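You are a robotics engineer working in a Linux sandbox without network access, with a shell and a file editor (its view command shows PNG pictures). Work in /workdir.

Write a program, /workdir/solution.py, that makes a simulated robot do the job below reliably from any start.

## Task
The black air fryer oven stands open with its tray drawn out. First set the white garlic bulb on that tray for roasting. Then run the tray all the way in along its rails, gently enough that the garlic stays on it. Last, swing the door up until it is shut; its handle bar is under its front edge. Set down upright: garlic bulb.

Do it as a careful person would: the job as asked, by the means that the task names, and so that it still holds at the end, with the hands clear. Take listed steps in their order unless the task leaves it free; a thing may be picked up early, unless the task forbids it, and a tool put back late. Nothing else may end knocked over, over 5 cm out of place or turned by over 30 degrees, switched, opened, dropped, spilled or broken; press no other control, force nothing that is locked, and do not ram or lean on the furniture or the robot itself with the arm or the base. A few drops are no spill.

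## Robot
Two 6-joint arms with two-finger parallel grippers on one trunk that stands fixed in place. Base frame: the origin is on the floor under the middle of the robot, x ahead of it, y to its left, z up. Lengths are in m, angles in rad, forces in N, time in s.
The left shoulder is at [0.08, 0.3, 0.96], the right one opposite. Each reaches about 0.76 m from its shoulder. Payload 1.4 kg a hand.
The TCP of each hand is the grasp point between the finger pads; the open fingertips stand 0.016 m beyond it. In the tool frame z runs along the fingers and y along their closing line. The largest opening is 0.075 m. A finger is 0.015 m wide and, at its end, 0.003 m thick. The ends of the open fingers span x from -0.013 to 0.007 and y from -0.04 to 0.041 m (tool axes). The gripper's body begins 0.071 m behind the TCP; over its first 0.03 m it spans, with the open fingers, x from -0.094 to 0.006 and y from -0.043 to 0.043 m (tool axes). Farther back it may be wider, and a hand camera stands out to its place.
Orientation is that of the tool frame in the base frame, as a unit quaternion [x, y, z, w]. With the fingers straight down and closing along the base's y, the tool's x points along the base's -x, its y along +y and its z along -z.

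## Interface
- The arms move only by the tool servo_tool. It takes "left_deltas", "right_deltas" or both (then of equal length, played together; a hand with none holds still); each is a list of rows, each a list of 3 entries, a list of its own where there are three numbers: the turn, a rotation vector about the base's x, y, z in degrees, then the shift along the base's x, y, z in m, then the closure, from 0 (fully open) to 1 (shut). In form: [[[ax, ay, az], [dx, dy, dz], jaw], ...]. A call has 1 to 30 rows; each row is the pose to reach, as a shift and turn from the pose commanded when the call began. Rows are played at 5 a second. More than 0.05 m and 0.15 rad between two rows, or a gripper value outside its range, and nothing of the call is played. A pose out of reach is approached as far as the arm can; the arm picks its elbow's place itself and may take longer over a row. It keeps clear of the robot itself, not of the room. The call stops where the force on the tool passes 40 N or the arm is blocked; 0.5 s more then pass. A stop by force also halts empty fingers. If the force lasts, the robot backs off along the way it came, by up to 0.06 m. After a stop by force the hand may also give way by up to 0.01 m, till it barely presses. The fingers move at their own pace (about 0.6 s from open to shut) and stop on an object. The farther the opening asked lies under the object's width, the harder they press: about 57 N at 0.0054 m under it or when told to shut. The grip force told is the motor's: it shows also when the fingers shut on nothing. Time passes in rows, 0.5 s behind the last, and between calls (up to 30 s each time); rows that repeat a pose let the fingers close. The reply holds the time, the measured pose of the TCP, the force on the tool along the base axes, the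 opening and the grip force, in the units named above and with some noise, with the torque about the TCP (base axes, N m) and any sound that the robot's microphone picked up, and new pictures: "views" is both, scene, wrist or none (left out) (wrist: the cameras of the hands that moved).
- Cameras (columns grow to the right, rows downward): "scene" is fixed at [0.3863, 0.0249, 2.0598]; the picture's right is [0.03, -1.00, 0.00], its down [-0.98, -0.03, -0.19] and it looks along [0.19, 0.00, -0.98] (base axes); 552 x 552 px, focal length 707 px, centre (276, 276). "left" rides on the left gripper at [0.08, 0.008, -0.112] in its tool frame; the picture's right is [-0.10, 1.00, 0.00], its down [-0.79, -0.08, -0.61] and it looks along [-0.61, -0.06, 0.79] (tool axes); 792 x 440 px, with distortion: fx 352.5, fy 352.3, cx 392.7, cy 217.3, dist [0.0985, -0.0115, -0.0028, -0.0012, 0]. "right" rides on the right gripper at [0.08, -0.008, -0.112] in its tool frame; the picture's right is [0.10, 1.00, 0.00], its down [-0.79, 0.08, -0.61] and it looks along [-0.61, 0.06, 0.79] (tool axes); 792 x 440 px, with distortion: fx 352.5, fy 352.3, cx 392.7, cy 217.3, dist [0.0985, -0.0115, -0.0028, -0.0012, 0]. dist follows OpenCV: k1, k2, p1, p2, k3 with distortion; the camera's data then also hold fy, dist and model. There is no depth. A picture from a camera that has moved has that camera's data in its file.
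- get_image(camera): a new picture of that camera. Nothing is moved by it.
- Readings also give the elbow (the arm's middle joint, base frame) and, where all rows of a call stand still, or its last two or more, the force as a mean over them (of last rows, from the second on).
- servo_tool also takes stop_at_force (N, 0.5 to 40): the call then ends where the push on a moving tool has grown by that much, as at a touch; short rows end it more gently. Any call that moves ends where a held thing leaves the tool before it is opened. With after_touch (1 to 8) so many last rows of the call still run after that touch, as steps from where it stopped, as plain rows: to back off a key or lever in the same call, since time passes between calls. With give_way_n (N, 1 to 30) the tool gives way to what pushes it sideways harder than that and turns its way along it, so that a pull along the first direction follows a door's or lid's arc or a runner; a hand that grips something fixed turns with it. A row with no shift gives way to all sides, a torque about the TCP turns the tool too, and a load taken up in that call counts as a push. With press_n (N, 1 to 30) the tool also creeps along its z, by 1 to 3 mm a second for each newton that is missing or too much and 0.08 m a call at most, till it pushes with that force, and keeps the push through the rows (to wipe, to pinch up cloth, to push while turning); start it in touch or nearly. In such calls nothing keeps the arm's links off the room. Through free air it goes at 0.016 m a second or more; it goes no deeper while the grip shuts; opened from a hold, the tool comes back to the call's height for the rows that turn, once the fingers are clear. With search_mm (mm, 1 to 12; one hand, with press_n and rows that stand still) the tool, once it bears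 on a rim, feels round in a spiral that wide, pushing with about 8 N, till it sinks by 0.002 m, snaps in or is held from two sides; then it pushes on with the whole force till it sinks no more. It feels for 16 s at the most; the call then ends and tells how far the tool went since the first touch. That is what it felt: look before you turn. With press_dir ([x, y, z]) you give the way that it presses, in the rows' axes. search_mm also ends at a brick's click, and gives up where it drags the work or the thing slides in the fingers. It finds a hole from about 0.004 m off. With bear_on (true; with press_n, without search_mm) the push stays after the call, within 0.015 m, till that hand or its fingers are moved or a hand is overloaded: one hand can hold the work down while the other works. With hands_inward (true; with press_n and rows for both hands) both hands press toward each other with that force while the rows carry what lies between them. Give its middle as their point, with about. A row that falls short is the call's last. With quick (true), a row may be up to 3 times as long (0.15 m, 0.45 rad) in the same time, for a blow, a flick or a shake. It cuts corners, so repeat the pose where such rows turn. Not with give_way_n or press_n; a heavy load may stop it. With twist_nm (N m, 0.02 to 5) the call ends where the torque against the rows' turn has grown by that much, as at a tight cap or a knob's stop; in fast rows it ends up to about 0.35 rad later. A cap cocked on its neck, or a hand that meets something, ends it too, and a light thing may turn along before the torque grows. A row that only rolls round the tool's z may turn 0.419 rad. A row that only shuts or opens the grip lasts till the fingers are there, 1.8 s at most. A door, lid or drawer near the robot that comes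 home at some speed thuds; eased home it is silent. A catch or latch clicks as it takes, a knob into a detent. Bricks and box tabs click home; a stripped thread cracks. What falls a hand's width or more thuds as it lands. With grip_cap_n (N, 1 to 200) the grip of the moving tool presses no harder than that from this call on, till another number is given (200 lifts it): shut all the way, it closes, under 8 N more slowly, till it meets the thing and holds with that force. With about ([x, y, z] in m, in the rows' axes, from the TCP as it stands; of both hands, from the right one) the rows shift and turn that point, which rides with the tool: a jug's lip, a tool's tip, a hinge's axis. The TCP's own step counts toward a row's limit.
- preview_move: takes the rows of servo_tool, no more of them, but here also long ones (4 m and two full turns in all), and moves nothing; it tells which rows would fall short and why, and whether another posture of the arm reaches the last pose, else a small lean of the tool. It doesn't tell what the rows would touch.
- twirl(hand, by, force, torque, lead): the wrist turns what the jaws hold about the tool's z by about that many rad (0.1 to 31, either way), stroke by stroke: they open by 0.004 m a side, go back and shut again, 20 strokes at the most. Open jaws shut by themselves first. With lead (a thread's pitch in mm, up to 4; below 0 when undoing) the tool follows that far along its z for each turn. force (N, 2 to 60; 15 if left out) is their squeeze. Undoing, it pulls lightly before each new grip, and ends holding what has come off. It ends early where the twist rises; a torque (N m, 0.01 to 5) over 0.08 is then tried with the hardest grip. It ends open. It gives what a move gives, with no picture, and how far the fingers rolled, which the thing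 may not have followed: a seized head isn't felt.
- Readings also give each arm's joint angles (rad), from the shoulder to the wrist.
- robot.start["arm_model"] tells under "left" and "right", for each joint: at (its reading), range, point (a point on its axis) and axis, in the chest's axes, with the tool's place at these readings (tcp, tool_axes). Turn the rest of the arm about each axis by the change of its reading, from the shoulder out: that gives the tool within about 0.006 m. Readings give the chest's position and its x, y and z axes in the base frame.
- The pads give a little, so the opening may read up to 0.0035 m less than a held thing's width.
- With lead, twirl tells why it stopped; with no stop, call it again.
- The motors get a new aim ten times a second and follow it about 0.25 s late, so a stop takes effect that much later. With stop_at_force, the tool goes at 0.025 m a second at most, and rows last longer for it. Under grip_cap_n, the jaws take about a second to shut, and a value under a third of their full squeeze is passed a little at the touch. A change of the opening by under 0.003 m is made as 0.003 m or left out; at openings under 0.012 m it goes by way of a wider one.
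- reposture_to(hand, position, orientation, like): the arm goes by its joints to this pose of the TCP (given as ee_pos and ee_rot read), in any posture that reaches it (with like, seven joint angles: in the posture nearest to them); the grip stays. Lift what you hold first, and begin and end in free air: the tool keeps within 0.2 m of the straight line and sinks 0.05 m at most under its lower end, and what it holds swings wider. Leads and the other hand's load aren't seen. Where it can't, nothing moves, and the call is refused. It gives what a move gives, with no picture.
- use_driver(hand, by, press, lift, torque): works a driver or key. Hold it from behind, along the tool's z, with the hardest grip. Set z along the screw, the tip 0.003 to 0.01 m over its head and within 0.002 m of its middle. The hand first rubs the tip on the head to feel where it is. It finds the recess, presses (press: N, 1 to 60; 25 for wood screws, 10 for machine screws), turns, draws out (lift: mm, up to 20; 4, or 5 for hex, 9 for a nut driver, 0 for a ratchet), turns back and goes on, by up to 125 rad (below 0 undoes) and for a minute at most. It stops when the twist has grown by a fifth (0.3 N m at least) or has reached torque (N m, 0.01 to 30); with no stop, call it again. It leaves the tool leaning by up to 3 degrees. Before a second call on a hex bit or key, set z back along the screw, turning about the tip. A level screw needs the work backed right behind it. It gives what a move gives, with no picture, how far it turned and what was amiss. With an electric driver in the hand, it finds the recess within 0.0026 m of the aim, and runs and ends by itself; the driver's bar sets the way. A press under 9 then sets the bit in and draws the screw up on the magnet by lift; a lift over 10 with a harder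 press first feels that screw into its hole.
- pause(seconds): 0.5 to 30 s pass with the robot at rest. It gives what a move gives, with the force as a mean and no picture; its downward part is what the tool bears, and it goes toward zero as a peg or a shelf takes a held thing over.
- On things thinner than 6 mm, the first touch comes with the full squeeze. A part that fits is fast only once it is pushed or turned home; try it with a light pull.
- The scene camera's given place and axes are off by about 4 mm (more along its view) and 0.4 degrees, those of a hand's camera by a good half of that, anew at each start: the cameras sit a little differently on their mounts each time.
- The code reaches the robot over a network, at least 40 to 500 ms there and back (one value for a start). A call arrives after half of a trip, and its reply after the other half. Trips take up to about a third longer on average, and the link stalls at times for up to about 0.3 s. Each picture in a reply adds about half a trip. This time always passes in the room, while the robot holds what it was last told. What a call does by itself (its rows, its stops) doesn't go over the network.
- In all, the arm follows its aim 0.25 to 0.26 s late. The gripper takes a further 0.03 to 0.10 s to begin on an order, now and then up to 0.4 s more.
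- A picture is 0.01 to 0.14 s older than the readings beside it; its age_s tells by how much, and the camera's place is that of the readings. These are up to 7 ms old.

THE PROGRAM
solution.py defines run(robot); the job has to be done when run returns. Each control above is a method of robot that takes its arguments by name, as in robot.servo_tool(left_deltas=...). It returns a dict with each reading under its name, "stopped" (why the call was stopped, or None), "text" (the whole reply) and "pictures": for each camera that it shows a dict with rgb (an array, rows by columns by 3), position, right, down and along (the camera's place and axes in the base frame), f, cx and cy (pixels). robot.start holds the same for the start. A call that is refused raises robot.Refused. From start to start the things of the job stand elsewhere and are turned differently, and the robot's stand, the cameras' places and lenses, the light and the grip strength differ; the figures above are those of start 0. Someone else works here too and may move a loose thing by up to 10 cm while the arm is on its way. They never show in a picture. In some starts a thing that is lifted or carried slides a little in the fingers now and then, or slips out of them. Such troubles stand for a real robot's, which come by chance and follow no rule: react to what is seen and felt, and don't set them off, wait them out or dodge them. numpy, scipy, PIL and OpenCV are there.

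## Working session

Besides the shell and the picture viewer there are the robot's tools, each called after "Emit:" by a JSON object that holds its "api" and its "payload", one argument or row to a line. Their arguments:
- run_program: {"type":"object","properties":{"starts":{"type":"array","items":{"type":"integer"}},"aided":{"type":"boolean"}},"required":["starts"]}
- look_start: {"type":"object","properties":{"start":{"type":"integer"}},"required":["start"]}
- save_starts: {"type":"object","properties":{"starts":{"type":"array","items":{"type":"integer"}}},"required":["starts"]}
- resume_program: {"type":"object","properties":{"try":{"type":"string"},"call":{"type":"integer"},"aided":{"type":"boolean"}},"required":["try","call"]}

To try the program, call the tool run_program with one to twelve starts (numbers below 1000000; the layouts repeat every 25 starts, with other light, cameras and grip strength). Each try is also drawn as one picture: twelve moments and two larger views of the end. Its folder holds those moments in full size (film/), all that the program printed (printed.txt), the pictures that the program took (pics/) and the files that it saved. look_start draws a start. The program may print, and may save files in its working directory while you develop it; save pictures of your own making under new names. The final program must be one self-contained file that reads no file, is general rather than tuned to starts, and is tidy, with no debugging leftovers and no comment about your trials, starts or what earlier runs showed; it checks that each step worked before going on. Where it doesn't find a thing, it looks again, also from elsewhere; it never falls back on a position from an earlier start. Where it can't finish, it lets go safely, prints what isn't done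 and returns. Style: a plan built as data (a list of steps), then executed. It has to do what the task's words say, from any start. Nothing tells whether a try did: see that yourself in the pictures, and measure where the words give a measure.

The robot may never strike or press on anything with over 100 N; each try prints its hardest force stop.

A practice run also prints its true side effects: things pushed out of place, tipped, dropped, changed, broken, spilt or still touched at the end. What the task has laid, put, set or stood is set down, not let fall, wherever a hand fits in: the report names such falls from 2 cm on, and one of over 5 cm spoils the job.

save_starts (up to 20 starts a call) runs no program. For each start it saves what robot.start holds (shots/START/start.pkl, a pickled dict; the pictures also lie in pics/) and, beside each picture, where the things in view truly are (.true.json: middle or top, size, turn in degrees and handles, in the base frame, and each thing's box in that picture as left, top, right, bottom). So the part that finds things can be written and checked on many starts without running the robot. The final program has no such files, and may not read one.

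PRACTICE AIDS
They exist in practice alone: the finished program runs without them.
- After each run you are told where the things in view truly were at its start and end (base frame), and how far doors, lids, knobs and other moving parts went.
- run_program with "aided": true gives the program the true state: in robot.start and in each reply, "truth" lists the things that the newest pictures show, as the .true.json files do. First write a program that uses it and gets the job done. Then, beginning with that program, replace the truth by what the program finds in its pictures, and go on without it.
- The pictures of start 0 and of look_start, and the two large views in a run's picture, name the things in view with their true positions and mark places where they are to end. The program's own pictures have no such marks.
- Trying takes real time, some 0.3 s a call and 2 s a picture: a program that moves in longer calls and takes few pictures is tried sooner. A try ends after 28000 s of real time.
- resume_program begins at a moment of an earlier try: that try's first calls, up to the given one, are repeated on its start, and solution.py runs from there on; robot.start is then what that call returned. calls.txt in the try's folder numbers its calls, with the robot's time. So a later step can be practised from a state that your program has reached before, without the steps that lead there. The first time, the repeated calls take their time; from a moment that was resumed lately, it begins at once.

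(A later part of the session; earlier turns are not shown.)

```bash
cd /workdir; cat runs/047_start23/notes.txt | cut -c1-260 | head -150
```

```text
    c1 l t3.2 n12 d[ 24.1 -23.1 145.3] j0.00 -> [ 329.5  278.9 1029. ] F[0.8, 0.8, -1.4] w0.0749 g0.1  
    c2 r t6.3 n12 d[-66.1  19.3 145.8] j0.00 -> [ 331.2 -278.7 1031.4] F[2.6, -1.3, 1.1] w0.0749 g0.1  
    c3 r t7.0 n1 d[0. 0. 0.] j0.00 -> [ 331.2 -278.7 1031.4] F[2.1, -0.5, 1.5] w0.0749 g0.0  
[3] survey (array([770.3, 159.3, 914. ]), np.float64(-0.5)) [ 712.3 -202.4  935. ] 0.69 [([0.715, -0.194, 0.943], 0)]
[3] carry right 0.013 0.012 [-7.5 36.  -0. ] [-2.  0.  5.] [-209. -270.   21.] [21. 36.  0.] 0.0
[3] lag right [-1.2 -0.3 -1.4]
    c4 r t12.3 n14 d[297.5  87.8 -34.1] j0.00 -> [ 627.1 -194.1  998.8] F[-11.1, -4.5, -3.4] w0.0749 g0.1  
    c5 r t13.1 n1 d[0. 0. 0.] j0.00 -> [ 627.5 -193.9  999.3] F[-5.3, -1.4, -2.3] w0.0749 g0.1  
    c6 r t13.9 n1 d[0. 0. 0.] j0.00 -> [ 627.5 -193.9  999.2] F[-4.8, -2.7, -1.6] w0.0749 g0.1  
[6] agree 0.01097654
[6] rough [ 10.    8.  -10.2] 0.562
[6] level right doubt 2.594 miss [-0.8 -1.4  1.8]
[6] pick right miss [12.8 11.5 -1.7] 0.559 [-6.  34.2 -0.8] [([0.715, -0.194, 0.943], 0)]
[6] state [-0.2 -1.7  2.1 -2.1 -0.8 -2.2 -0.  -0.1  0.1] [-8.6 -8.8  0. ]
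[6] carry! right 0.01 0.01 [ 0.5 34.   0. ] [-2.  0.  5.] [-209. -270.   21.] [21. 34.  0.] 0.0
    c7 r t17.5 n7 d[ 47.4   1.4 -39.4] j0.00 -> [ 672.2 -189.1  959.6] F[0.3, 1.4, 0.3] w0.0749 g0.1  
    c8 r t18.2 n1 d[ 7.2 -3.3 -5.8] j0.00 -> [ 678.7 -193.3  953.1] F[-8.4, -0.8, -0.8] w0.0749 g0.0  
    c9 r t19.0 n1 d[0. 0. 0.] j0.00 -> [ 678.7 -193.3  953.2] F[-5.4, -0.7, -0.9] w0.0749 g0.1  
    c10 r t19.9 n1 d[0. 0. 0.] j0.00 -> [ 678.8 -193.4  953.2] F[-7.0, -1.0, -0.2] w0.0749 g0.1  
[10] agree 0.009898522
[10] pick right miss [ 46.2 -38.7   0.9] 0.314 [-0.2 34.2 -0.5] [([0.788, -0.233, 0.943], 0)]
    c11 r t22.3 n7 d[-59.5   1.2  44.2] j0.00 -> [ 626.3 -192.1  992.1] F[7.4, 0.7, 0.8] w0.0749 g0.1  
[11] TROUBLE the garlic is not where it was
    c12 r t25.8 n14 d[-292.6  -87.    35.2] j0.00 -> [ 333.  -278.5 1033.3] F[2.4, 1.4, 1.1] w0.0749 g0.0  
    c13 r t26.5 n1 d[0. 0. 0.] j0.00 -> [ 333.  -278.6 1033.3] F[2.4, 1.3, 1.5] w0.0749 g0.0  
[13] survey (array([770.3, 159.3, 914. ]), np.float64(-0.5)) [ 785.3 -240.4  935. ] 0.675 [([0.788, -0.233, 0.943], 0)]
[13] lag right [-3.  -0.4 -3.3]
    c14 r t30.7 n15 d[313.5 105.6 -35. ] j0.00 -> [ 644.1 -174.2  999.5] F[0.0, -0.9, -0.1] w0.0749 g0.0  
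    c15 r t31.5 n1 d[0. 0. 0.] j0.00 -> [ 644.1 -174.2  999.3] F[-5.9, -3.5, -2.3] w0.0749 g0.1  
    c16 r t32.3 n1 d[0. 0. 0.] j0.00 -> [ 644.1 -174.1  999.3] F[-5.9, -1.8, -1.3] w0.0749 g0.1  
[16] agree 0.009883965
[16] rough [ 7.9  2.4 -8. ] 0.612
[16] level right doubt 2.572 miss [-0.4 -1.3  0.2]
[16] lag right [-0.6  0.7 -4.3]
    c17 r t36.1 n14 d[ 11.5 -79.   -5.8] j0.00 -> [ 655.4 -251.5  981.6] F[4.1, 1.0, 1.4] w0.0749 g0.1  
    c18 r t36.9 n1 d[0. 0. 0.] j0.00 -> [ 655.4 -251.6  981.5] F[4.9, 0.3, 0.4] w0.0749 g0.1  
    c19 r t37.8 n1 d[0. 0. 0.] j0.00 -> [ 655.4 -251.6  981.6] F[4.4, 0.5, 0.3] w0.0749 g0.1  
[19] agree 0.0104434015
[19] rough [21.1  7.2 -2.6] 0.559
[19] level right doubt 2.0 miss [ 0.2 -0.4  1.1]
[19] lies [(0, 0, 0.629), (108, -10, 0.53), (108, 0, 0.525)]
[19] inspect right [-27, 4] 0.0 0.0 0.558 [([0.788, -0.233, 0.943], 0)]
[19] carry right 0.003 -0.023 [ 4.7 20.  -0. ] [29.  0. 21.] [ -25.3 -374.9   21.8] [ 7.1 24.   0. ] 4.0
[19] lag right [-0.3 -0.8  7.6]
    c20 r t50.1 n14 d[36.1  4.7 26. ] j0.00 -> [ 690.3 -248.  1010.6] F[0.5, -0.9, -0.9] w0.0749 g0.0  
    c21 r t50.9 n1 d[0. 0. 0.] j0.00 -> [ 690.3 -247.9 1010.7] F[1.2, 0.5, 0.5] w0.0749 g0.0  
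    c22 r t51.8 n1 d[0. 0. 0.] j0.00 -> [ 690.3 -247.9 1010.7] F[1.6, 0.1, 0.3] w0.0749 g0.0  
[22] agree 0.011157214
[22] rough [5.7 8.4 1.2] 0.589
[22] level right doubt 2.0 miss [-0.4  0.   0.1]
[22] pick right miss [14.   9.  -0.3] 0.552 [ 4.4 29.2 -0.6] [([0.788, -0.233, 0.943], 0)]
[22] state [-0.2 -1.5  2.  -2.1 -0.1 -1.1 -0.2 -0.1  0.4] [-9.2 -6.6 -0.6]
[22] carry! right 0.001 -0.029 [ 4.7 20.  -0. ] [29.  0. 21.] [ -30.2 -387.    21.8] [ 6.1 24.   0. ] 4.0
    c23 r t55.2 n6 d[ 50.1  11.8 -21.9] j0.00 -> [ 739.  -238.4  996.2] F[-12.0, -1.8, -1.6] w0.0749 g0.1  
    c24 r t56.2 n2 d[  8.1   4.  -11.4] j0.00 -> [ 748.  -234.   984.8] F[-9.0, -2.1, -0.7] w0.0749 g0.1  
    c25 r t57.0 n1 d[0. 0. 0.] j0.00 -> [ 748.  -233.9  984.9] F[-8.3, -1.5, -1.2] w0.0749 g0.0  
    c26 r t58.1 n1 d[0. 0. 0.] j0.00 -> [ 748.  -233.9  985. ] F[-7.9, -1.4, -0.7] w0.0749 g0.1  
[26] agree 0.011561221
[26] pick right miss [2.3 0.7 1.9] 0.548 [ 5.1 19.7 -0.1] [([0.788, -0.233, 0.943], 0)]
[26] state [-0.2 -1.4  1.9 -2.  -0.1 -1.1 -0.2 -0.2  0.4] [-10.4  -7.1  -2.1]
    c27 r t60.0 n4 d[ 29.7   2.5 -19.2] j0.00 -> [ 778.9 -230.6  970.9] F[-13.5, -1.8, -0.9] w0.0749 g0.0  
    c28 r t61.0 n2 d[ 2.5 -0.3 -9.6] j0.00 -> [ 780.6 -230.9  963.6] F[-3.0, -0.4, 1.6] w0.0749 g0.1  
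    c29 r t61.8 n1 d[ 0.6 -0.  -2.4] j0.00 -> [ 780.9 -230.6  963.8] F[-4.0, -0.6, 1.9] w0.0749 g0.1  
    c30 r t62.6 n1 d[ 0.6 -0.3 -2.6] j0.00 -> [ 781.9 -230.3  964.4] F[-5.2, -0.9, 1.5] w0.0749 g0.0  
[30] grasp [31.8 -0.8 23.3]
    c31 r t67.3 n1 d[-0. -0.  0.] j1.00 -> [ 784.3 -230.7  966.4] F[4.9, 0.8, 3.4] w0.016 g5.1  
[31] gripped [34.9 -0.  21.2] 0.016
    c32 r t69.1 n9 d[-48.3  12.9   0.8] j1.00 -> [ 777.8 -231.   975.3] F[0.1, -0.5, -1.3] w0.0 g0.0 stopped in row 3 (right hand): the held thing left the tool; the commanded pose is now the 
[33] SETTLE [-43.4  14.  -26.5]
[33] dragged [ 42.5 -13.1   8.4] 0.0 [ 4.4 14.9  0.5]
    c34 r t73.1 n1 d[0. 0. 0.] j0.67 -> [ 776.8 -231.   972.9] F[-5.6, -1.0, -1.9] w0.025 g0.0  
    c35 r t74.5 n1 d[0. 0. 0.] j0.33 -> [ 776.8 -231.9  973.1] F[-0.6, 0.3, 0.0] w0.0499 g0.1  
    c36 r t75.5 n1 d[0. 0. 0.] j0.00 -> [ 776.7 -231.5  973.1] F[1.5, 0.7, 0.9] w0.0749 g0.2  
    c37 r t77.5 n7 d[-58.4  -5.   36.2] j0.00 -> [ 720.1 -236.2  999.5] F[6.2, -0.3, 0.0] w0.0749 g0.1  
    c38 r t81.0 n14 d[-379.5  -34.1   21.5] j0.00 -> [ 341.7 -269.  1031. ] F[2.6, 0.7, 1.7] w0.0749 g0.0  
    c39 r t81.8 n1 d[0. 0. 0.] j0.00 -> [ 341.3 -269.2 1030.1] F[2.1, -0.8, 1.2] w0.0749 g0.0  
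[39] survey (array([770.3, 159.3, 914. ]), np.float64(-0.5)) [ 788.4 -240.6  935. ] 0.661 [([0.791, -0.233, 0.943], 0)]
[39] lag right [-1.5 -1.   2.8]
    c40 r t85.7 n14 d[316.2  89.  -43. ] j0.00 -> [ 655.  -183.6  990.3] F[0.1, -1.1, 1.1] w0.0749 g0.0  
    c41 r t86.5 n1 d[0. 0. 0.] j0.00 -> [ 655.  -183.6  990.1] F[-5.3, -1.8, -0.7] w0.0749 g0.1  
    c42 r t87.3 n1 d[0. 0. 0.] j0.00 -> [ 655.  -183.6  990.1] F[-4.5, -2.5, -0.6] w0.0749 g0.1  
[42] agree 0.010000942
[42] rough [ 8.2 -5.7 -0.3] 0.605
[42] level right doubt 2.0 miss [ 0.1  0.2 -0.5]
[42] lag right [ 1.   2.4 -0.1]
    c43 r t91.1 n14 d[ 11.6 -60.1  -0.2] j0.00 -> [ 666.2 -239.2  979.3] F[-0.2, -0.6, -0.6] w0.0749 g0.0  
    c44 r t91.9 n1 d[0. 0. 0.] j0.00 -> [ 666.2 -239.2  979.4] F[0.3, -0.2, -1.2] w0.0749 g0.0  
    c45 r t92.8 n1 d[0. 0. 0.] j0.00 -> [ 666.2 -239.3  979.5] F[1.7, 0.4, -1.1] w0.0749 g0.0  
[45] agree 0.01106316
[45] rough [-4.4 -5.7 -0.5] 0.579
[45] level right doubt 2.0 miss [ 0.1 -0.1  0.5]
[45] lies [(0, 0, 0.628), (108, -20, 0.51), (124, -20, 0.508)]
[45] inspect right [-19, 4] 0.0 0.0 0.579 [([0.791, -0.233, 0.943], 0)]
[45] carry right -0.002 -0.043 [ 4.7 20.   0. ] [25.  0. 18.] [ -28.3 -400.2   22.1] [ 5. 26.  0.] 6.0
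[45] lag right [ 1.5 -2.  10.2]
    c46 r t105.5 n14 d[38.2  3.3 22.4] j0.00 -> [ 703.4 -236.2 1007.1] F[-6.2, -0.1, -1.8] w0.0749 g0.1  
    c47 r t106.3 n1 d[0. 0. 0.] j0.00 -> [ 703.4 -236.2 1007.2] F[-4.8, 0.4, -1.9] w0.0749 g0.0  
    c48 r t107.2 n1 d[0. 0. 0.] j0.00 -> [ 703.4 -236.2 1007.2] F[-3.9, 0.2, -1.7] w0.0749 g0.0  
[48] agree 0.011063491
[48] rough [ 0.3 -3.9 -0.8] 0.554
[48] level right doubt 2.0 miss [-0.2  0.   0.4]
[48] pick right miss [ 6.4 -2.3 -2.7] 0.556 [ 4.8 29.9 -0. ] [([0.791, -0.233, 0.943], 0)]
[48] state [-0.4 -1.4  1.8 -2.  -0.3 -1.3 -0.3 -0.1  0.6] [-12.3  -3.5  -1.1]
[48] carry! right -0.003 -0.046 [ 4.7 18.   0. ] [29.  0. 21.] [ -28.3 -400.2   22.1] [ 5. 24.  0.] 6.0
    c49 r t110.2 n5 d[ 41.2  -0.4 -18.6] j0.00 -> [ 744.9 -236.5  996.9] F[-7.0, 0.2, -0.1] w0.0749 g0.0  
    c50 r t111.3 n2 d[  7.4   0.3 -12.3] j0.00 -> [ 750.3 -235.9  977.5] F[1.8, 1.1, -0.3] w0.0749 g0.1  
    c51 r t112.1 n1 d[0. 0. 0.] j0.00 -> [ 750.9 -236.   977.8] F[-3.8, 0.2, 0.8] w0.0749 g0.0  
    c52 r t112.9 n1 d[0. 0. 0.] j0.00 -> [ 750.9 -236.   977.8] F[-4.4, -0.6, -0.4] w0.0749 g0.0  
[52] agree 0.011460554
[52] pick right miss [-1.7 -0.4  0.8] 0.52 [ 4.7 17.7  0.1] [([0.791, -0.233, 0.943], 0)]
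[52] state [-0.4 -1.4  1.8 -2.  -0.3 -1.2 -0.3 -0.1  0.6] [-11.4  -3.3  -1.8]
    c53 r t114.8 n4 d[ 31.7   2.2 -13.8] j0.00 -> [ 784.4 -232.2  971.3] F[-1.4, 0.4, 0.1] w0.0749 g0.0  
    c54 r t115.7 n2 d[  2.8  -1.1 -11. ] j0.00 -> [ 786.9 -233.1  969.7] F[-3.4, 0.4, 2.7] w0.0749 g0.0  
    c55 r t116.5 n1 d[ 0.4 -0.2 -9.4] j0.00 -> [ 788.1 -233.1  971.8] F[10.2, 2.2, 7.7] w0.0749 g0.0  
[55] grasp [41.1 -0.2 22.4]
    c56 r t121.7 n1 d[0. 0. 0.] j1.00 -> [ 790.6 -234.2  973.2] F[-10.5, -0.9, 3.5] w0.0 g0.1  
[56] gripped [43.4  0.  19.9] 0.0
    c57 r t122.8 n1 d[0. 0. 0.] j0.67 -> [ 790.7 -234.6  973.4] F[-3.5, -0.3, 4.1] w0.025 g0.0  
    c58 r t123.8 n1 d[0. 0. 0.] j0.33 -> [ 790.7 -234.6  973.4] F[-4.4, 0.8, 3.6] w0.0499 g0.0  
    c59 r t124.8 n1 d[0. 0. 0.] j0.00 -> [ 790.7 -234.6  973.4] F[-4.1, -0.6, 2.9] w0.0749 g0.0  
    c60 r t127.2 n9 d[-57.9  -1.6  63.6] j0.00 -> [ 732.4 -238.1  998.3] F[7.1, 0.2, 0.6] w0.0749 g0.0  
[60] TROUBLE the fingers missed the garlic
    c61 r t130.8 n15 d[-401.5  -40.2   19.4] j0.00 -> [ 330.9 -277.8 1027.1] F[-1.0, -0.4, -1.6] w0.0749 g0.1  
    c62 r t131.6 n1 d[0. 0. 0.] j0.00 -> [ 330.9 -278.  1027.1] F[-0.5, 0.1, -0.7] w0.0749 g0.0  
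[62] survey (array([770.3, 159.3, 914. ]), np.float64(-0.5)) [ 787.4 -240.2  935. ] 0.686 [([0.792, -0.233, 0.943], 0)]
[62] lag right [-0.9 -1.   2.9]
    c63 r t135.7 n15 d[313.6 105.4 -35. ] j0.00 -> [ 640.9 -173.4  995. ] F[-4.9, -2.0, -2.3] w0.0749 g0.0  
    c64 r t136.4 n1 d[0. 0. 0.] j0.00 -> [ 641.  -173.4  994.9] F[-5.7, -3.5, -1.9] w0.0749 g0.0  
    c65 r t137.3 n1 d[0. 0. 0.] j0.00 -> [ 641.  -173.4  994.9] F[-6.7, -3.9, -0.8] w0.0749 g0.1  
[65] agree 0.010218782
[65] rough [15.9 -0.4 -8.8] 0.6
[65] level right doubt 2.573 miss [-0.3 -1.   1.2]
[65] lag right [ 2.6 -0.2  0.1]
    c66 r t141.1 n14 d[ 13.3 -78.9  -6.8] j0.00 -> [ 655.5 -250.5  977.1] F[6.7, 1.6, 1.9] w0.0749 g0.2  
    c67 r t141.9 n1 d[0. 0. 0.] j0.00 -> [ 655.5 -250.5  977.1] F[6.3, 1.3, 1.2] w0.0749 g0.1  
    c68 r t142.8 n1 d[0. 0. 0.] j0.00 -> [ 655.5 -250.6  977.1] F[7.7, 0.8, 1.1] w0.0749 g0.0  
[68] agree 0.01030711
[68] rough [18.3  9.  -0.3] 0.598
[68] level right doubt 2.0 miss [ 0.1 -0.2  0.1]
[68] lies [(0, 0, 0.645), (124, -30, 0.54), (124, -20, 0.531)]
[68] inspect right [-27, 4] 0.0 0.0 0.598 [([0.792, -0.233, 0.943], 0)]
[68] carry right 0.003 -0.023 [ 4.7 20.   0. ] [29.  0. 21.] [ -27.6 -386.7   21.8] [ 6.1 24.   0. ] 4.0
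[68] lag right [ 1.5 -2.  11.1]
    c69 r t154.6 n14 d[36.8  3.9 26.7] j0.00 -> [ 691.1 -247.6 1006.8] F[-4.6, -0.2, -1.1] w0.0749 g0.1  
    c70 r t155.4 n1 d[0. 0. 0.] j0.00 -> [ 691.2 -247.3 1007. ] F[-0.4, 0.1, -0.8] w0.0749 g0.0  
    c71 r t156.2 n1 d[0. 0. 0.] j0.00 -> [ 691.2 -247.4 1007.1] F[-0.4, 0.3, -0.7] w0.0749 g0.1  
[71] agree 0.011023501
[71] rough [15.8  9.5 -0. ] 0.571
[71] level right doubt 2.0 miss [-0.2  0.   0. ]
[71] pick right miss [16.1  9.1 -0.1] 0.573 [ 4.4 30.1 -0.1] [([0.792, -0.233, 0.943], 0)]
```

```bash
cd /workdir/dev; cat p1_base.py; cat p4_plan.py
```

```text
"""Set the garlic on the air fryer's tray, run the tray in and shut the door.

The scene camera gives the layout. The hands are read several degrees and
millimetres off, so before each fine move a hand's own camera corrects it: its
turn from the kitchen's straight edges, its place from the outline of the oven
or of the garlic.
"""
from collections import namedtuple
from copy import copy
from dataclasses import dataclass, field, replace
from itertools import cycle, product

import cv2
import numpy as np
from scipy import ndimage
from scipy.optimize import least_squares, minimize
from scipy.spatial.transform import Rotation

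X, Y, Z = np.eye(3)

# Sizes of the things (m). Oven axes: from the counter under the middle of the
# hinge, x into the oven, y to the left, z up.
COUNTER_Z, COUNTER_EDGE, COUNTER_END = 0.914, -0.299, -0.56
HINGE_Z = 0.020
DOOR_OPEN = np.radians(81.8)
DOOR_LENGTH, DOOR_HALF_WIDTH = 0.254, 0.174
DOOR_INNER, DOOR_OUTER = -0.003, 0.008
WINDOW_TOP, WINDOW_HALF_WIDTH = 0.224, 0.144
BAR_ALONG, BAR_OUT, BAR_HALF_LENGTH, BAR_RADIUS = 0.2363, 0.043, 0.0995, 0.0065
TRAY_FRONT, TRAY_DEPTH, TRAY_HALF_WIDTH, TRAY_TRAVEL = -0.148, 0.243, 0.1525, 0.17
TRAY_BOTTOM, TRAY_FLOOR, TRAY_RIM = 0.076, 0.079, 0.094
OVEN_DEPTH, OVEN_HALF_WIDTH, OVEN_HEIGHT = 0.33, 0.182, 0.39
MOUTH_DEPTH, MOUTH_HALF_WIDTH, MOUTH_TOP = 0.1, 0.15, 0.24
GARLIC_RINGS = np.array([[0.012, 0.0], [0.025, 0.013], [0.024, 0.028],
                         [0.0065, 0.044], [0.003, 0.057]])
GARLIC_WAIST = 0.021
GARLIC_TILTS = np.arange(60, 125, 16)  # degrees from upright: from lying on its belly to leaning on its stem

FULL_OPENING = 0.075
GRIP_FORCE = 20
BAR_WIDTH, STEM_WIDTH = 0.009, 0.003  # the least openings at which the fingers hold the handle bar and the garlic
CAMERA = np.array([0.08, 0.0, -0.112])
CAMERA_CORNERS = (0.08, -0.126), (0.08, -0.108), (0.093, -0.106), (0.109, -0.129)  # of its housing: tool x and z

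# The edges of a finger that its camera sees, in tool axes, y from the pad's face.
FINGER_LINES = ([[0.0037, 0.0047, 0.018], [0.0037, 0.0076, -0.002], [0.0037, 0.019, -0.032],
                 [0.0037, 0.026, -0.049], [0.0037, 0.025, -0.058]],
                [[-0.0113, 0.0, 0.01], [-0.0382, 0.0, -0.03]])


Pose = namedtuple("Pose", "position axes")
Bulb = namedtuple("Bulb", "waist axis match", defaults=(Z, 0.0))


class Trouble(Exception):
    """A step that cannot be completed."""


def unit(v):
    return v / np.linalg.norm(v, axis=-1, keepdims=True)


def dot(a, b):
    return (a * b).sum(-1)


def turn(vector):
    return Rotation.from_rotvec(vector).as_matrix()


def turn_vector(matrix):
    return Rotation.from_matrix(matrix).as_rotvec()


def mean_pose(poses):
    positions, axes = zip(*poses)
    return Pose(np.mean(positions, 0), Rotation.from_matrix(np.array(axes)).mean().as_matrix())


def grid(*axes):
    return np.stack(np.meshgrid(*axes, indexing="ij"), -1).reshape(-1, len(axes))


def span(limit, step):
    return step * np.arange(-round(limit / step), round(limit / step) + 1)


def heading(v):
    return np.degrees(np.arctan2(v[1], v[0]))


def attitude(yaw, pitch, roll=0.0):
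    """Tool axes for fingers that point along yaw and down by pitch (degrees)."""
    angles = np.stack(np.broadcast_arrays(yaw, pitch, roll), -1)
    return Rotation.from_euler("ZYX", angles, degrees=True).as_matrix() @ np.array([-Z, Y, X]).T


def tipped_axis(way, tilt):
    """The axis of a garlic that is tilted toward this heading (degrees)."""
    return attitude(way, tilt - 90)[..., 2]


def tilt_of(axis):
    return np.degrees(np.arccos(np.clip(axis[..., 2], -1, 1)))


def waist_height(tilt):
    """How high the middle of a garlic's waist lies when it rests tilted so (degrees)."""
    radii, heights = GARLIC_RINGS.T
    return max(radii * np.sin(np.radians(tilt)) - (heights - GARLIC_WAIST) * np.cos(np.radians(tilt)))


def finger_shape(side, opening):
    """Corners of one finger, in tool axes."""
    return np.array([[x, side * (opening / 2 + t), z]
                     for z, back, thickness in ((0.016, 0.005, 0.004), (0.0, 0.018, 0.007), (-0.05, 0.052, 0.026),
                                                (-0.068, 0.052, 0.025))
                     for x in (0.005, -back) for t in (0.0, thickness)])


@dataclass
class Oven:
    origin: np.ndarray
    yaw: float = 0.0
    door: float = DOOR_OPEN
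    tray_in: float = 0.0

    @property
    def axes(self):
        return turn(self.yaw * Z)

    def world(self, points):
        return self.origin + np.asarray(points, float) @ self.axes.T

    def local(self, points):
        return (np.asarray(points, float) - self.origin) @ self.axes

    def on_door(self, along, y, out, angle=None):
        """The point so far up the door from its hinge and out from its plane."""
        angle = self.door if angle is None else angle
        s, c = np.sin(angle), np.cos(angle)
        return self.world(np.transpose([-along * s - out * c, y, HINGE_Z + along * c - out * s]))

    def on_tray(self, back, y, z):
        """The point so far behind the tray's front rim."""
        return self.world([TRAY_FRONT + self.tray_in + back, y, z])

    def floor_at(self, point):
        """The height of what lies under a point: the tray, the open door or the counter."""
        x, y, _ = self.local(point)
        if 0 < x - TRAY_FRONT - self.tray_in < TRAY_DEPTH and abs(y) < TRAY_HALF_WIDTH:
            return COUNTER_Z + TRAY_FLOOR
        if -DOOR_LENGTH < x < 0 and abs(y) < DOOR_HALF_WIDTH:
            return self.on_door(-x, y, DOOR_INNER)[2]
        return COUNTER_Z

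    def resting(self, eye, seen):
        """Where on a line of sight the waist of a garlic rests."""
        points = (eye + (seen - eye) * (COUNTER_Z + GARLIC_WAIST + height - eye[2]) / (seen[2] - eye[2])
                  for height in np.linspace(TRAY_FLOOR, 0, 80))
        return next(point for point in points if point[2] - GARLIC_WAIST < self.floor_at(point) + 1e-4)


# ---------------------------------------------------------------- planning

Spot = namedtuple("Spot", "floor axis price")
Grip = namedtuple("Grip", "holds pitches width force")
Carry = namedtuple("Carry", "merit room hand grip hold pick_axes goal put_axes")

# Where the garlic's waist may lie in the hand, at which pitches of the hand, the least opening
# that holds it, and the squeeze. Shallow holds let the camera under the hand clear the counter
# with a flatter hand, which reaches farther. The tapering top gives hold enough only for dragging,
# and only in a very light grip: a firmer one rides up and off it.
BY_WAIST = Grip(np.array([[-0.002, 0, 0.005], [0.003, 0, 0.008], [0.006, 0, 0.011]]),
                np.r_[24:46:2.0, 46:134:4.0], 0.036, 20)
BY_TOP = Grip(np.array([[0.025, 0, 0.018], [0.029, 0, 0.021]]), np.r_[18:27:2.0], STEM_WIDTH, 3)
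PUT_PITCHES = np.r_[0:20:4.0, 20:46:2.0, 46:90:4.0]
# Moves are rated by the room (m) that they leave, less prices for what else is wrong with them.
AMPLE, SCANT, BARE, TIGHT, HOPELESS = 0.014, 0.006, -0.004, -0.01, -0.015


def box_distance(coordinates, low, high):
    beyond = [np.maximum(a - values, values - b) for values, a, b in zip(coordinates, low, high)]
    return np.sqrt(sum(np.maximum(part, 0) ** 2 for part in beyond)) + np.minimum(np.maximum.reduce(beyond), 0)


def standoff(axes):
    """From a grasp back to the place where the hand waits and looks."""
    fingers = axes[..., 2]
    return -0.1 * unit(np.concatenate([fingers[..., :2], np.minimum(fingers[..., 2:], -0.6)], -1))


def merit_of(room):
    return room + 3 * np.minimum(room - SCANT, 0)


def cheapest(spots, least_price):
    spots = sorted(spots, key=lambda spot: spot.price)[:8]
    return [spot._replace(price=least_price + spot.price - spots[0].price) for spot in spots]


@dataclass
class Kitchen:
    """What has been seen, and the room that it leaves for a hand."""
    oven: Oven = None
    garlic: Bulb = None
    berries: list = field(default_factory=list)

    def clearance(self, points):
        """How far points are from the things around; floors may be passed more closely."""
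        oven = self.oven
        x, y, z = np.ascontiguousarray(np.moveaxis(oven.local(points), -1, 0), np.float32)
        both_sides = (x, np.abs(y), z)
        sin, cos = float(np.sin(oven.door)), float(np.cos(oven.door))
        by_door = ((z - HINGE_Z) * cos - x * sin, np.abs(y), (HINGE_Z - z) * sin - x * cos)
        front = TRAY_FRONT + oven.tray_in
        back, side = front + TRAY_DEPTH, TRAY_HALF_WIDTH
        distances = [
            box_distance((x, z), (COUNTER_EDGE, -9), (9, 0)) + 0.006,
            box_distance(both_sides, (front, -9, 0.03), (back, side, TRAY_FLOOR)) + 0.006,
            box_distance(both_sides, (front, -9, 0.03), (front + 0.01, side, TRAY_RIM)),
            box_distance(both_sides, (front, side - 0.01, 0.03), (back, side, TRAY_RIM)),
            box_distance(by_door, (0, -9, DOOR_INNER), (DOOR_LENGTH, DOOR_HALF_WIDTH, DOOR_OUTER + 0.008)),
            box_distance(by_door, (0, -9, 0), (DOOR_LENGTH, BAR_HALF_LENGTH + 0.01, 0.06)),
            y - COUNTER_END]
        distances += [box_distance(both_sides, corner, (OVEN_DEPTH, OVEN_HALF_WIDTH, OVEN_HEIGHT))
                      for corner in ((MOUTH_DEPTH, -9, -9), (0, MOUTH_HALF_WIDTH, -9), (0, -9, MOUTH_TOP))]
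        distances += [np.sqrt((x - a) ** 2 + (y - b) ** 2 + (z - c) ** 2) - 0.024
                      for a, b, c in map(oven.local, self.berries)]
        return np.minimum.reduce(distances)

    def room(self, hand, position, axes):
        """The least of the clearance and the spare reach on the way into these grasps, up to AMPLE."""
        room = np.minimum(0.7 * hand.spare_reach(position, axes), AMPLE)
        for part in (0, 0.25, 0.5):
            open_ = room > HOPELESS
            points = ((position + part * standoff(axes))[open_][:, None]
                      + hand_shape(FULL_OPENING) @ np.swapaxes(axes[open_], -1, -2))
            room[open_] = np.minimum(room[open_], self.clearance(points).min(-1, initial=AMPLE))
        return room

    def grasps(self, hand, waist, pitches, yaws, holds=BY_WAIST.holds[:1]):
        """Tool axes at these pitches and yaws off the arm's heading; for each hold, their room and merit."""
        pitch, yaw = grid(pitches, yaws).T
        axes = attitude(heading(waist - hand.column) + yaw, pitch)
        room = np.array([self.room(hand, waist - axes @ hold, axes) for hold in holds])
        return axes, room, merit_of(room) - 2e-5 * (np.abs(yaw) + np.abs(pitch - 42))

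    def garlic_is_on_tray(self):
        return self.oven.floor_at(self.garlic.waist) > COUNTER_Z + TRAY_BOTTOM

    def garlic_stands_on_tray(self):
        return self.garlic_is_on_tray() and tilt_of(self.garlic.axis) < 20

    def tray_spots(self):
        return [Spot(self.oven.on_tray(back, y, TRAY_FLOOR), Z, 0.03 * np.hypot(back - 0.1, 0.5 * y))
                for back, y in product((0.052, 0.065, 0.08, 0.095), span(0.1, 0.05))]

    def counter_floors(self):
        """The free places on the counter beside the door, a safe way from its edge."""
        around = 0.035 * attitude(np.arange(0, 360, 30), 0)[..., 2] + 0.035 * Z
        floors = self.oven.world(grid(COUNTER_EDGE + np.arange(0.07, 0.14, 0.02), np.arange(-0.45, -0.24, 0.02), [0]))
        return [floor for floor in floors if self.clearance(floor + around).min() > 0.02]

    def relay_spots(self, left):
        """Where the left hand, which reaches the tray best, can take over the upright garlic."""
        spots = []
        for floor in self.counter_floors():
            merit = self.grasps(left, floor + GARLIC_WAIST * Z, [34, 40], span(36, 12))[2]
            spots.append(Spot(floor, Z, -merit.reshape(2, -1).max(1).mean() - 0.03 * self.oven.local(floor)[0]))
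        return cheapest(spots, 0.008)

    def nearer_spots(self, right):
        """Where a garlic that stands too far off to be lifted may be dragged to."""
        floors = self.garlic.waist - GARLIC_WAIST * Z - 0.05 * attitude(span(60, 15), 0)[..., 2]
        floors = floors[self.clearance(floors + 0.03 * Z) > 0.03]
        merits = [self.grasps(right, floor + GARLIC_WAIST * Z, [30, 34, 38], span(24, 8))[2].max() for floor in floors]
        return cheapest([Spot(floor, Z, -merit) for floor, merit in zip(floors, merits)], 0.005)

    def righting_spots(self, right):
        """Where and how a tipped garlic has to lie for the right hand to reach over it and turn it upright."""
        spots = []
        for floor, side in product(self.counter_floors(), (-1, 1)):
            yaws = side * np.array([104, 110, 116])
            merit = self.grasps(right, floor + GARLIC_WAIST * Z, [110, 118, 126], yaws)[2]
            axis = tipped_axis(heading(floor - right.column) + yaws[1], tilt_of(self.garlic.axis))
            spots.append(Spot(floor, axis, -np.maximum(merit, -0.02).mean()))
        return cheapest(spots, 0.02)

    def best_carry(self, hand, spots, grip):
        """The grasp and the spot that leave the most room, and the garlic most nearly as it is wanted there."""
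        best, holds = Carry(-np.inf, -np.inf, *[None] * 6), grip.holds
        pick_axes, pick_room, pick_merit = self.grasps(hand, self.garlic.waist, grip.pitches, span(128, 8), holds)
        held = self.garlic.axis @ pick_axes
        swing = np.linalg.norm(turn_vector(pick_axes @ hand.axes.T), axis=1)
        pick_merit -= 0.006 * held[:, 1] ** 2 + 0.008 * np.clip(swing, 0.1, 0.4) + holds[:, 2:]
        pick_merit[pick_room <= HOPELESS] = -np.inf
        picks = np.flatnonzero(pick_room.max(0) > HOPELESS)
        for floor, axis, price in spots if len(picks) else ():
            yaws = span(45, 9) if axis is Z else span(96, 8)
            put_axes, put_room, put_merit = self.grasps(hand, floor + GARLIC_WAIST * Z, PUT_PITCHES, yaws, holds)
            lies = np.einsum("jab,ib->ija", put_axes, held[picks])
            lean = np.abs(tilt_of(lies) - tilt_of(axis))
            astray = np.degrees(np.arccos(np.clip(lies @ axis, -1, 1)))
            wrong = 2e-4 * (astray + lean) + 0.004 * np.maximum(lean - 18, 0) + price
            merit = pick_merit[:, picks, None] + put_merit[:, None] - wrong
            hold, pick, put = np.unravel_index(merit.argmax(), merit.shape)
            if merit.max() > best.merit:
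                goal = Bulb(floor + waist_height(tilt_of(lies[pick, put])) * Z, lies[pick, put])
                best = Carry(merit.max(), min(pick_room[hold, picks[pick]], put_room[hold, put]),
                             hand, grip, holds[hold], pick_axes[picks[pick]], goal, put_axes[put])
        return best

    def next_carry(self, hands, left, right):
        """Onto the tray if that can be done well at once; else a step toward it, on the counter."""
        def best(spots, grip=BY_WAIST):
            return max((self.best_carry(hand, spots, grip) for hand in hands), key=lambda carry: carry.merit)

        relays = self.relay_spots(left)
        if tilt_of(self.garlic.axis) > 30:
            carries = [best(relays), best(self.righting_spots(right))]
        else:
            carries = [best(self.tray_spots())]
            if all(np.linalg.norm((spot.floor - self.garlic.waist)[:2]) > 0.02 for spot in relays[:2]):
                carries.append(best(relays))
            if max(carry.room for carry in carries) < -0.002:
                carries.append(best(self.nearer_spots(right), BY_TOP))
        return max(carries, key=lambda carry: carry.merit)

    def lookouts(self, hand, spread):
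        """How well the hand's camera can see the garlic from two sides so far apart (degrees), and the two poses."""
        waist = self.garlic.waist
        back, yaw = grid([0, 0.02, 0.04, 0.08, 0.12], span(80, 8)).T
        axes = attitude(heading(waist - hand.column) + yaw, np.maximum(45 - 250 * back, 35))
        positions = waist + 0.06 * Z - (0.11 + back)[:, None] * unit(axes[..., 2] * [1, 1, 0])
        shape = positions[:, None] + hand_shape(FULL_OPENING) @ np.swapaxes(axes, -1, -2)
        sight_lines = np.linspace(waist, positions + axes @ CAMERA, 12)[3:]
        usable = np.flatnonzero((hand.spare_reach(positions, axes) > 0.01) & (self.clearance(shape).min(1) > 0.02)
                                & (self.clearance(sight_lines).min(0) > 0.015))
        price = 6000 * back ** 2
        pairs = [(-abs(yaw[b] - yaw[a] - spread) - abs(yaw[a] + yaw[b]) / 80 - price[a] - price[b], a, b)
                 for a, b in product(usable, usable) if yaw[a] <= yaw[b]]
        merit, *pair = max(pairs, default=[-np.inf])
        return merit, [Pose(positions[i], axes[i]) for i in pair]

    def way(self, hand, start, goal, margin, held=None):
        """Poses from start to goal, lifted as far as the things on the way need."""
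        positions = np.linspace(start.position, goal.position, 13)
        axes = posture_axes(np.linspace(hand.posture(*start)[1], hand.posture(*goal)[1], len(positions)))
        shape = hand_shape(hand.opening)
        if held is not None:
            shape = np.concatenate([shape, held + 0.025 * unit(grid(*[[-1, 0.01, 1]] * 3))])
        shape = shape @ np.swapaxes(axes, -1, -2)
        rises = np.arange(0, 0.13, 0.005)
        gaps = np.array([self.clearance((positions + rise * Z)[:, None] + shape).min(1) for rise in rises])
        rise = rises[(np.minimum(gaps, margin) - 0.01 * rises[:, None]).argmax(0)]
        heights = positions[:, 2] + rise
        needed = ndimage.maximum_filter(np.where(rise > 0, heights, 0), 5)
        positions[:, 2] = np.maximum(heights, needed)
        return list(map(Pose, positions, axes))
```

```bash
cd /workdir/dev; cat p3_hand.py
```

```text
# ---------------------------------------------------------------- hands

def block(low, high, count):
    return grid(*[np.linspace(*limits, n) for *limits, n in zip(low, high, count)])


def hand_shape(opening):
    """Points on the fingers, the gripper's body, the camera and the wrist, in tool axes."""
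    fingers = np.concatenate([finger_shape(side, opening).reshape(4, 4, 3) for side in (-1, 1)], 1)
    return np.concatenate([fingers.reshape(-1, 3), (fingers[1] + fingers[2]) / 2,
                           block((-0.094, -0.043, -0.1), (0.006, 0.043, -0.071), (3, 4, 2)),
                           block((0.03, 0, -0.115), (0.06, 0, -0.115), (2, 1, 1)),
                           [[x, y, z] for x, z in CAMERA_CORNERS for y in span(0.02, 0.02)],
                           block((-0.085, -0.04, -0.26), (0.0, 0.04, -0.13), (2, 3, 5))])


def posture_axes(angles):
    """The tool's axes at the arm's angles that Hand.posture gives."""
    way, forearm, bend, swing, roll = np.moveaxis(angles, -1, 0)
    wrist = Rotation.from_euler("YZX", np.stack([forearm + bend, swing, roll], -1), degrees=True).as_matrix()
    return turn(np.radians(way)[..., None] * Z) @ wrist @ attitude(0, 0)


class Hand:
    """One arm, moved in the scene camera's frame with the errors of its readings taken out.

    The errors are those of the six joints, and a further turn and shift of the tool.
    A Kalman filter learns them from what the hand's camera sees.
    """
    WRIST = np.array([-0.044, 0.0, -0.166])
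    WRIST_LINK = 0.074
    LIMITS = np.array([[-140, -180, -69, -72, -114], [140, 180, 98, 72, 114]])
    DOUBTS = np.r_[np.radians([1.5, 4, 4.5, 5, 2.5, 3, 0.3, 0.3, 0.3]), 0.01, 0.01, 0.003]
    TURN_DRIFT = np.radians(np.repeat([0, 0.4, 0], [6, 3, 3]))
    SHIFT_DRIFT = np.repeat([0, 0.003], [9, 3])

    def __init__(self, robot, name):
        self.robot, self.name, self.reply = robot, name, robot.start
        self.aim = self.home = self.reading
        self.closure = 0.0
        joints = np.array(robot.start["arm_model"][name]["point"]) + robot.start["chest position"]
        self.column = np.r_[joints[0, :2], joints[1, 2]]
        self.shoulder_out = np.linalg.norm(joints[1] - self.column)
        self.length = np.linalg.norm(joints[3] - joints[1]) + np.linalg.norm(joints[4] - joints[3])
        view = View(robot.start["pictures"][name])
        view.move(self.aim.axes.T, self.aim.position, -self.aim.position)
        self.mount = -align_edges(view, finger_edges(self.opening), (0.007, 0.007, 0.009), 0.001)[0]
        self.forget()

    @property
    def reading(self):
        return Pose(np.array(self.reply[f"{self.name}_ee_pos"]),
                    Rotation.from_quat(self.reply[f"{self.name}_ee_rot"]).as_matrix())

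    @property
    def pose(self):
        position, axes = self.reading
        twist = self.errors @ self.levers(position, axes, position)
        return Pose(position + twist[3:], turn(twist[:3]) @ axes)

    @property
    def position(self):
        return self.pose.position

    @property
    def axes(self):
        return self.pose.axes

    @property
    def lag(self):
        return self.aim.position - self.reading.position

    @property
    def opening(self):
        return self.reply[f"{self.name}_gripper_width"]

    def holds(self, least_width):
        return self.opening > least_width and self.reply[f"{self.name}_grip_force"] > 3

    # ---- the arm's geometry

    def as_read(self, position, axes):
        read = Pose(position, axes)
        for _ in range(2):
            twist = self.errors @ self.levers(*read, read.position)
            read = Pose(position - twist[..., 3:], turn(-twist[..., :3]) @ axes)
        return read

    def posture(self, position, axes):
        """How much farther the arm could stretch at these commands, and its angles in degrees:
        its heading, the forearm's pitch, and the wrist's bend, swing and roll."""
        wrist = position + axes @ self.WRIST - self.column
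        outward = unit(wrist * [1, 1, 0])
        side, fingers = np.cross(Z, outward), axes[..., 2]
        link = unit(fingers - side * dot(side, fingers)[..., None])
        under = np.cross(side, link)
        arm = wrist - self.WRIST_LINK * link - self.shoulder_out * outward
        stretch = np.linalg.norm(arm, axis=-1)
        forearm = np.arccos(np.minimum(stretch / self.length, 1)) - np.arcsin(arm[..., 2] / stretch)
        angles = [np.arctan2(outward[..., 1], outward[..., 0]), forearm,
                  np.arctan2(-link[..., 2], dot(link, outward)) - forearm, np.arcsin(dot(side, fingers)),
                  np.arctan2(-dot(axes[..., 1], under), dot(axes[..., 0], under))]
        return self.length - stretch, np.degrees(np.stack(angles, -1))

    def levers(self, position, axes, point):
        """For each error, how it turns the tool at these commands and shifts a point that rides with it."""
        way, forearm, bend, _, _ = np.moveaxis(self.posture(position, axes)[1], -1, 0)
        link, wrist = attitude(way, forearm + bend), position + axes @ self.WRIST
        side, bend_at = link[..., 1], wrist - self.WRIST_LINK * link[..., 2]
        elbow = bend_at - self.length / 2 * attitude(way, forearm)[..., 2]
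        hinges = [(Z, self.column), (side, self.column), (side, elbow), (side, bend_at),
                  (link[..., 0], wrist), (axes[..., 2], wrist), (X, position), (Y, position), (Z, position)]
        levers = np.zeros((*np.shape(way), 12, 6))
        levers[..., 9:, 3:] = np.eye(3)
        for index, (axis, place) in enumerate(hinges):
            levers[..., index, :3], levers[..., index, 3:] = axis, np.cross(axis, point - place)
        return levers

    def spare_reach(self, position, axes):
        """How much farther the arm could stretch at these poses; far below zero where the wrist can't bend so."""
        spare, angles = self.posture(*self.as_read(position, axes))
        return np.where(((self.LIMITS[0] < angles) & (angles < self.LIMITS[1])).all(-1), spare, -1.0)

    def within_reach(self, aim, least_spare=0.004):
        position, axes = aim
        for _ in range(6):
            spare, angles = self.posture(position, axes)
            axes = posture_axes((angles + np.clip(angles, *self.LIMITS)) / 2)
            position = position - max(least_spare - spare, 0) * unit((position - self.column) * [1, 1, 0])
        return Pose(position, axes)

    # ---- moving

    def play(self, aims, **options):
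        """Command these poses, one a row. True if the arm got through them."""
        aims = self.path(map(self.within_reach, aims), 0.24, 0.72)
        for first in range(0, len(aims), 30):
            part = aims[first:first + 30]
            rows = [[np.degrees(turn_vector(aim.axes @ self.aim.axes.T)).tolist(),
                     (aim.position - self.aim.position).tolist(), self.closure] for aim in part]
            self.reply = self.robot.servo_tool(**{f"{self.name}_deltas": rows}, **options)
            self.aim = part[-1]
            if self.reply["stopped"] or "out of reach" in self.reply["text"]:
                self.settle()
                return False
        return True

    def settle(self):
        """Where the command is in doubt: let the arm come to rest, and count on from there."""
        self.reply = self.robot.pause(seconds=2.5)
        note('SETTLE', mm(self.lag))  #dbg
        self.aim = self.reading

    def path(self, goals, speed, turn_speed=0.6):
        """Commands, five a second, that lead through these goals."""
        aims, start = [], self.aim
        for goal in goals:
            shift, twist = goal.position - start.position, turn_vector(goal.axes @ start.axes.T)
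            unfold = np.radians(self.posture(*goal)[1][1] - self.posture(*start)[1][1])
            seconds = max(np.linalg.norm(shift) / speed, max(np.linalg.norm(twist), 1.5 * abs(unfold)) / turn_speed)
            rows = int(np.ceil(max(5 * seconds, 1)))
            aims += [Pose(start.position + part * shift, turn(part * twist) @ start.axes)
                     for part in np.arange(1, rows + 1) / rows]
            start = goal
        return aims

    def go(self, *poses, speed=0.15):
        """Move through poses in straight lines.

        Lest the arm swing, it keeps short of its full stretch, and start, corners and stop are rounded off.
        """
        aims = self.path([self.as_read(*pose) for pose in poses], speed)
        aims = self.path([self.within_reach(aim, 0.02) for aim in aims], 1.5 * speed)
        aims = [self.aim] * 2 + aims + aims[-1:] * 2
        return self.play(map(mean_pose, zip(aims, aims[1:], aims[2:])))

    def nudge(self, shift, twist=np.zeros(3), speed=0.05):
        """Move on from the commanded pose, keeping the lead that overcomes the joints' friction."""
        goal = Pose(self.aim.position + shift, turn(twist) @ self.aim.axes)
        return self.play(self.path([goal], speed))

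    def ease(self, position, axes, within=0.003):
        """Bring the tool itself, which trails its command, to a pose close by.

        It closes in from one side, since the joints stick when they have to turn back.
        """
        for _ in range(4):
            shift, twist = position - self.position, turn_vector(axes @ self.axes.T)
            distance = np.linalg.norm(shift)
            if distance < within or np.linalg.norm(self.lag) > 0.02:
                break
            if distance > 0.015:
                self.nudge(shift * (1 - 0.007 / distance), twist)
            else:
                self.nudge(shift, twist * (np.linalg.norm(twist) > 0.06))

    def grip(self, opening, force=GRIP_FORCE, rows=3):
        """Move the fingers, evenly over some rows."""
        for closure in np.linspace(self.closure, 1 - opening / FULL_OPENING, rows + 1)[1:]:
            self.closure = float(closure)
            self.play([self.aim], grip_cap_n=force)

    # ---- seeing

    def hide_in(self, view):
        """Leave the whole arm out of the scene picture's fits."""
        shape = self.position + hand_shape(self.opening) @ self.axes.T
        for part in (shape[:40], shape[40:64], shape[64:78], shape[78:]):
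            view.hide(part, 4)
        wrist = self.position + self.axes @ self.WRIST
        view.hide(np.concatenate([end + block([-0.04] * 3, [0.04] * 3, [2] * 3)
                                  for end in (wrist, self.reply[f"{self.name}_elbow"])]), 4)

    def look(self):
        """A picture that agrees with the one before it: the readings don't show when the hand still swings."""
        views = []
        while len(views) < 2 or (len(views) < 7 and not views[-1].agrees_with(views[-2])):
            self.play([self.aim], views="wrist")
            views.append(self.view())
        if len(views) > 2: note('SWINGS', len(views))  #dbg
        return views[-1]

    def view(self):
        """The picture just taken by the hand's camera, placed as well as is now known."""
        position, axes = self.reading
        view = View(self.reply["pictures"][self.name])
        view.move(np.eye(3), position, axes @ self.mount)
        for part in (finger_shape(-1, self.opening), finger_shape(1, self.opening),
                     block((-0.09, -0.05, -0.1), (0.006, 0.05, -0.062), (2, 2, 2))):
            view.hide(position + part @ axes.T, 5)
        view.move(self.axes @ axes.T, position, self.position - position)
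        return view

    def correct(self, levers, miss, noise, drift=0.0):
        """One step of the filter: what these levers make of the errors is off by miss."""
        doubts = self.doubts + np.eye(12) * drift ** 2
        gain = doubts @ levers @ np.linalg.inv(levers.T @ doubts @ levers + noise)
        self.errors, self.doubts = self.errors + gain @ miss, doubts - gain @ levers.T @ doubts

    def forget(self):
        """Go back to what is known before any look: the fingertips are near their readings, but not their turn."""
        self.errors, self.doubts = np.zeros(12), np.diag(self.DOUBTS ** 2)
        levers = self.levers(*self.home, self.home.position)[:, 3:] * (self.SHIFT_DRIFT == 0)[:, None]
        self.correct(levers, np.zeros(3), 0.004 ** 2 * np.eye(3))

    def place(self, seen, expected, depth_doubt):
        """Take in that what the camera seems to see at one place is at another."""
        position, axes = self.reading
        depth = depth_doubt * (seen - position - axes @ CAMERA)
        self.correct(self.levers(position, axes, seen)[:, 3:], expected - seen,
                     0.001 ** 2 * np.eye(3) + np.outer(depth, depth), self.SHIFT_DRIFT)

    def level(self, oven, guess=None):
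        """Correct the hand's turn by the straight lines in the picture just taken, which is then given."""
        view, levers = guess or self.view(), self.levers(*self.reading, self.position)[:, :3]
        doubt = max(np.sqrt(np.diag(levers.T @ self.doubts @ levers).max()), np.radians(2))
        miss = turn_vector(turn(room_tilt(view, oven, doubt)) @ view.axes @ self.view().axes.T)
        note('level', self.name, 'doubt', np.degrees(doubt), 'miss', np.degrees(miss).round(1))  #dbg
        self.correct(levers, miss, np.radians(0.3) ** 2 * np.eye(3), self.TURN_DRIFT)
        return self.view()
```

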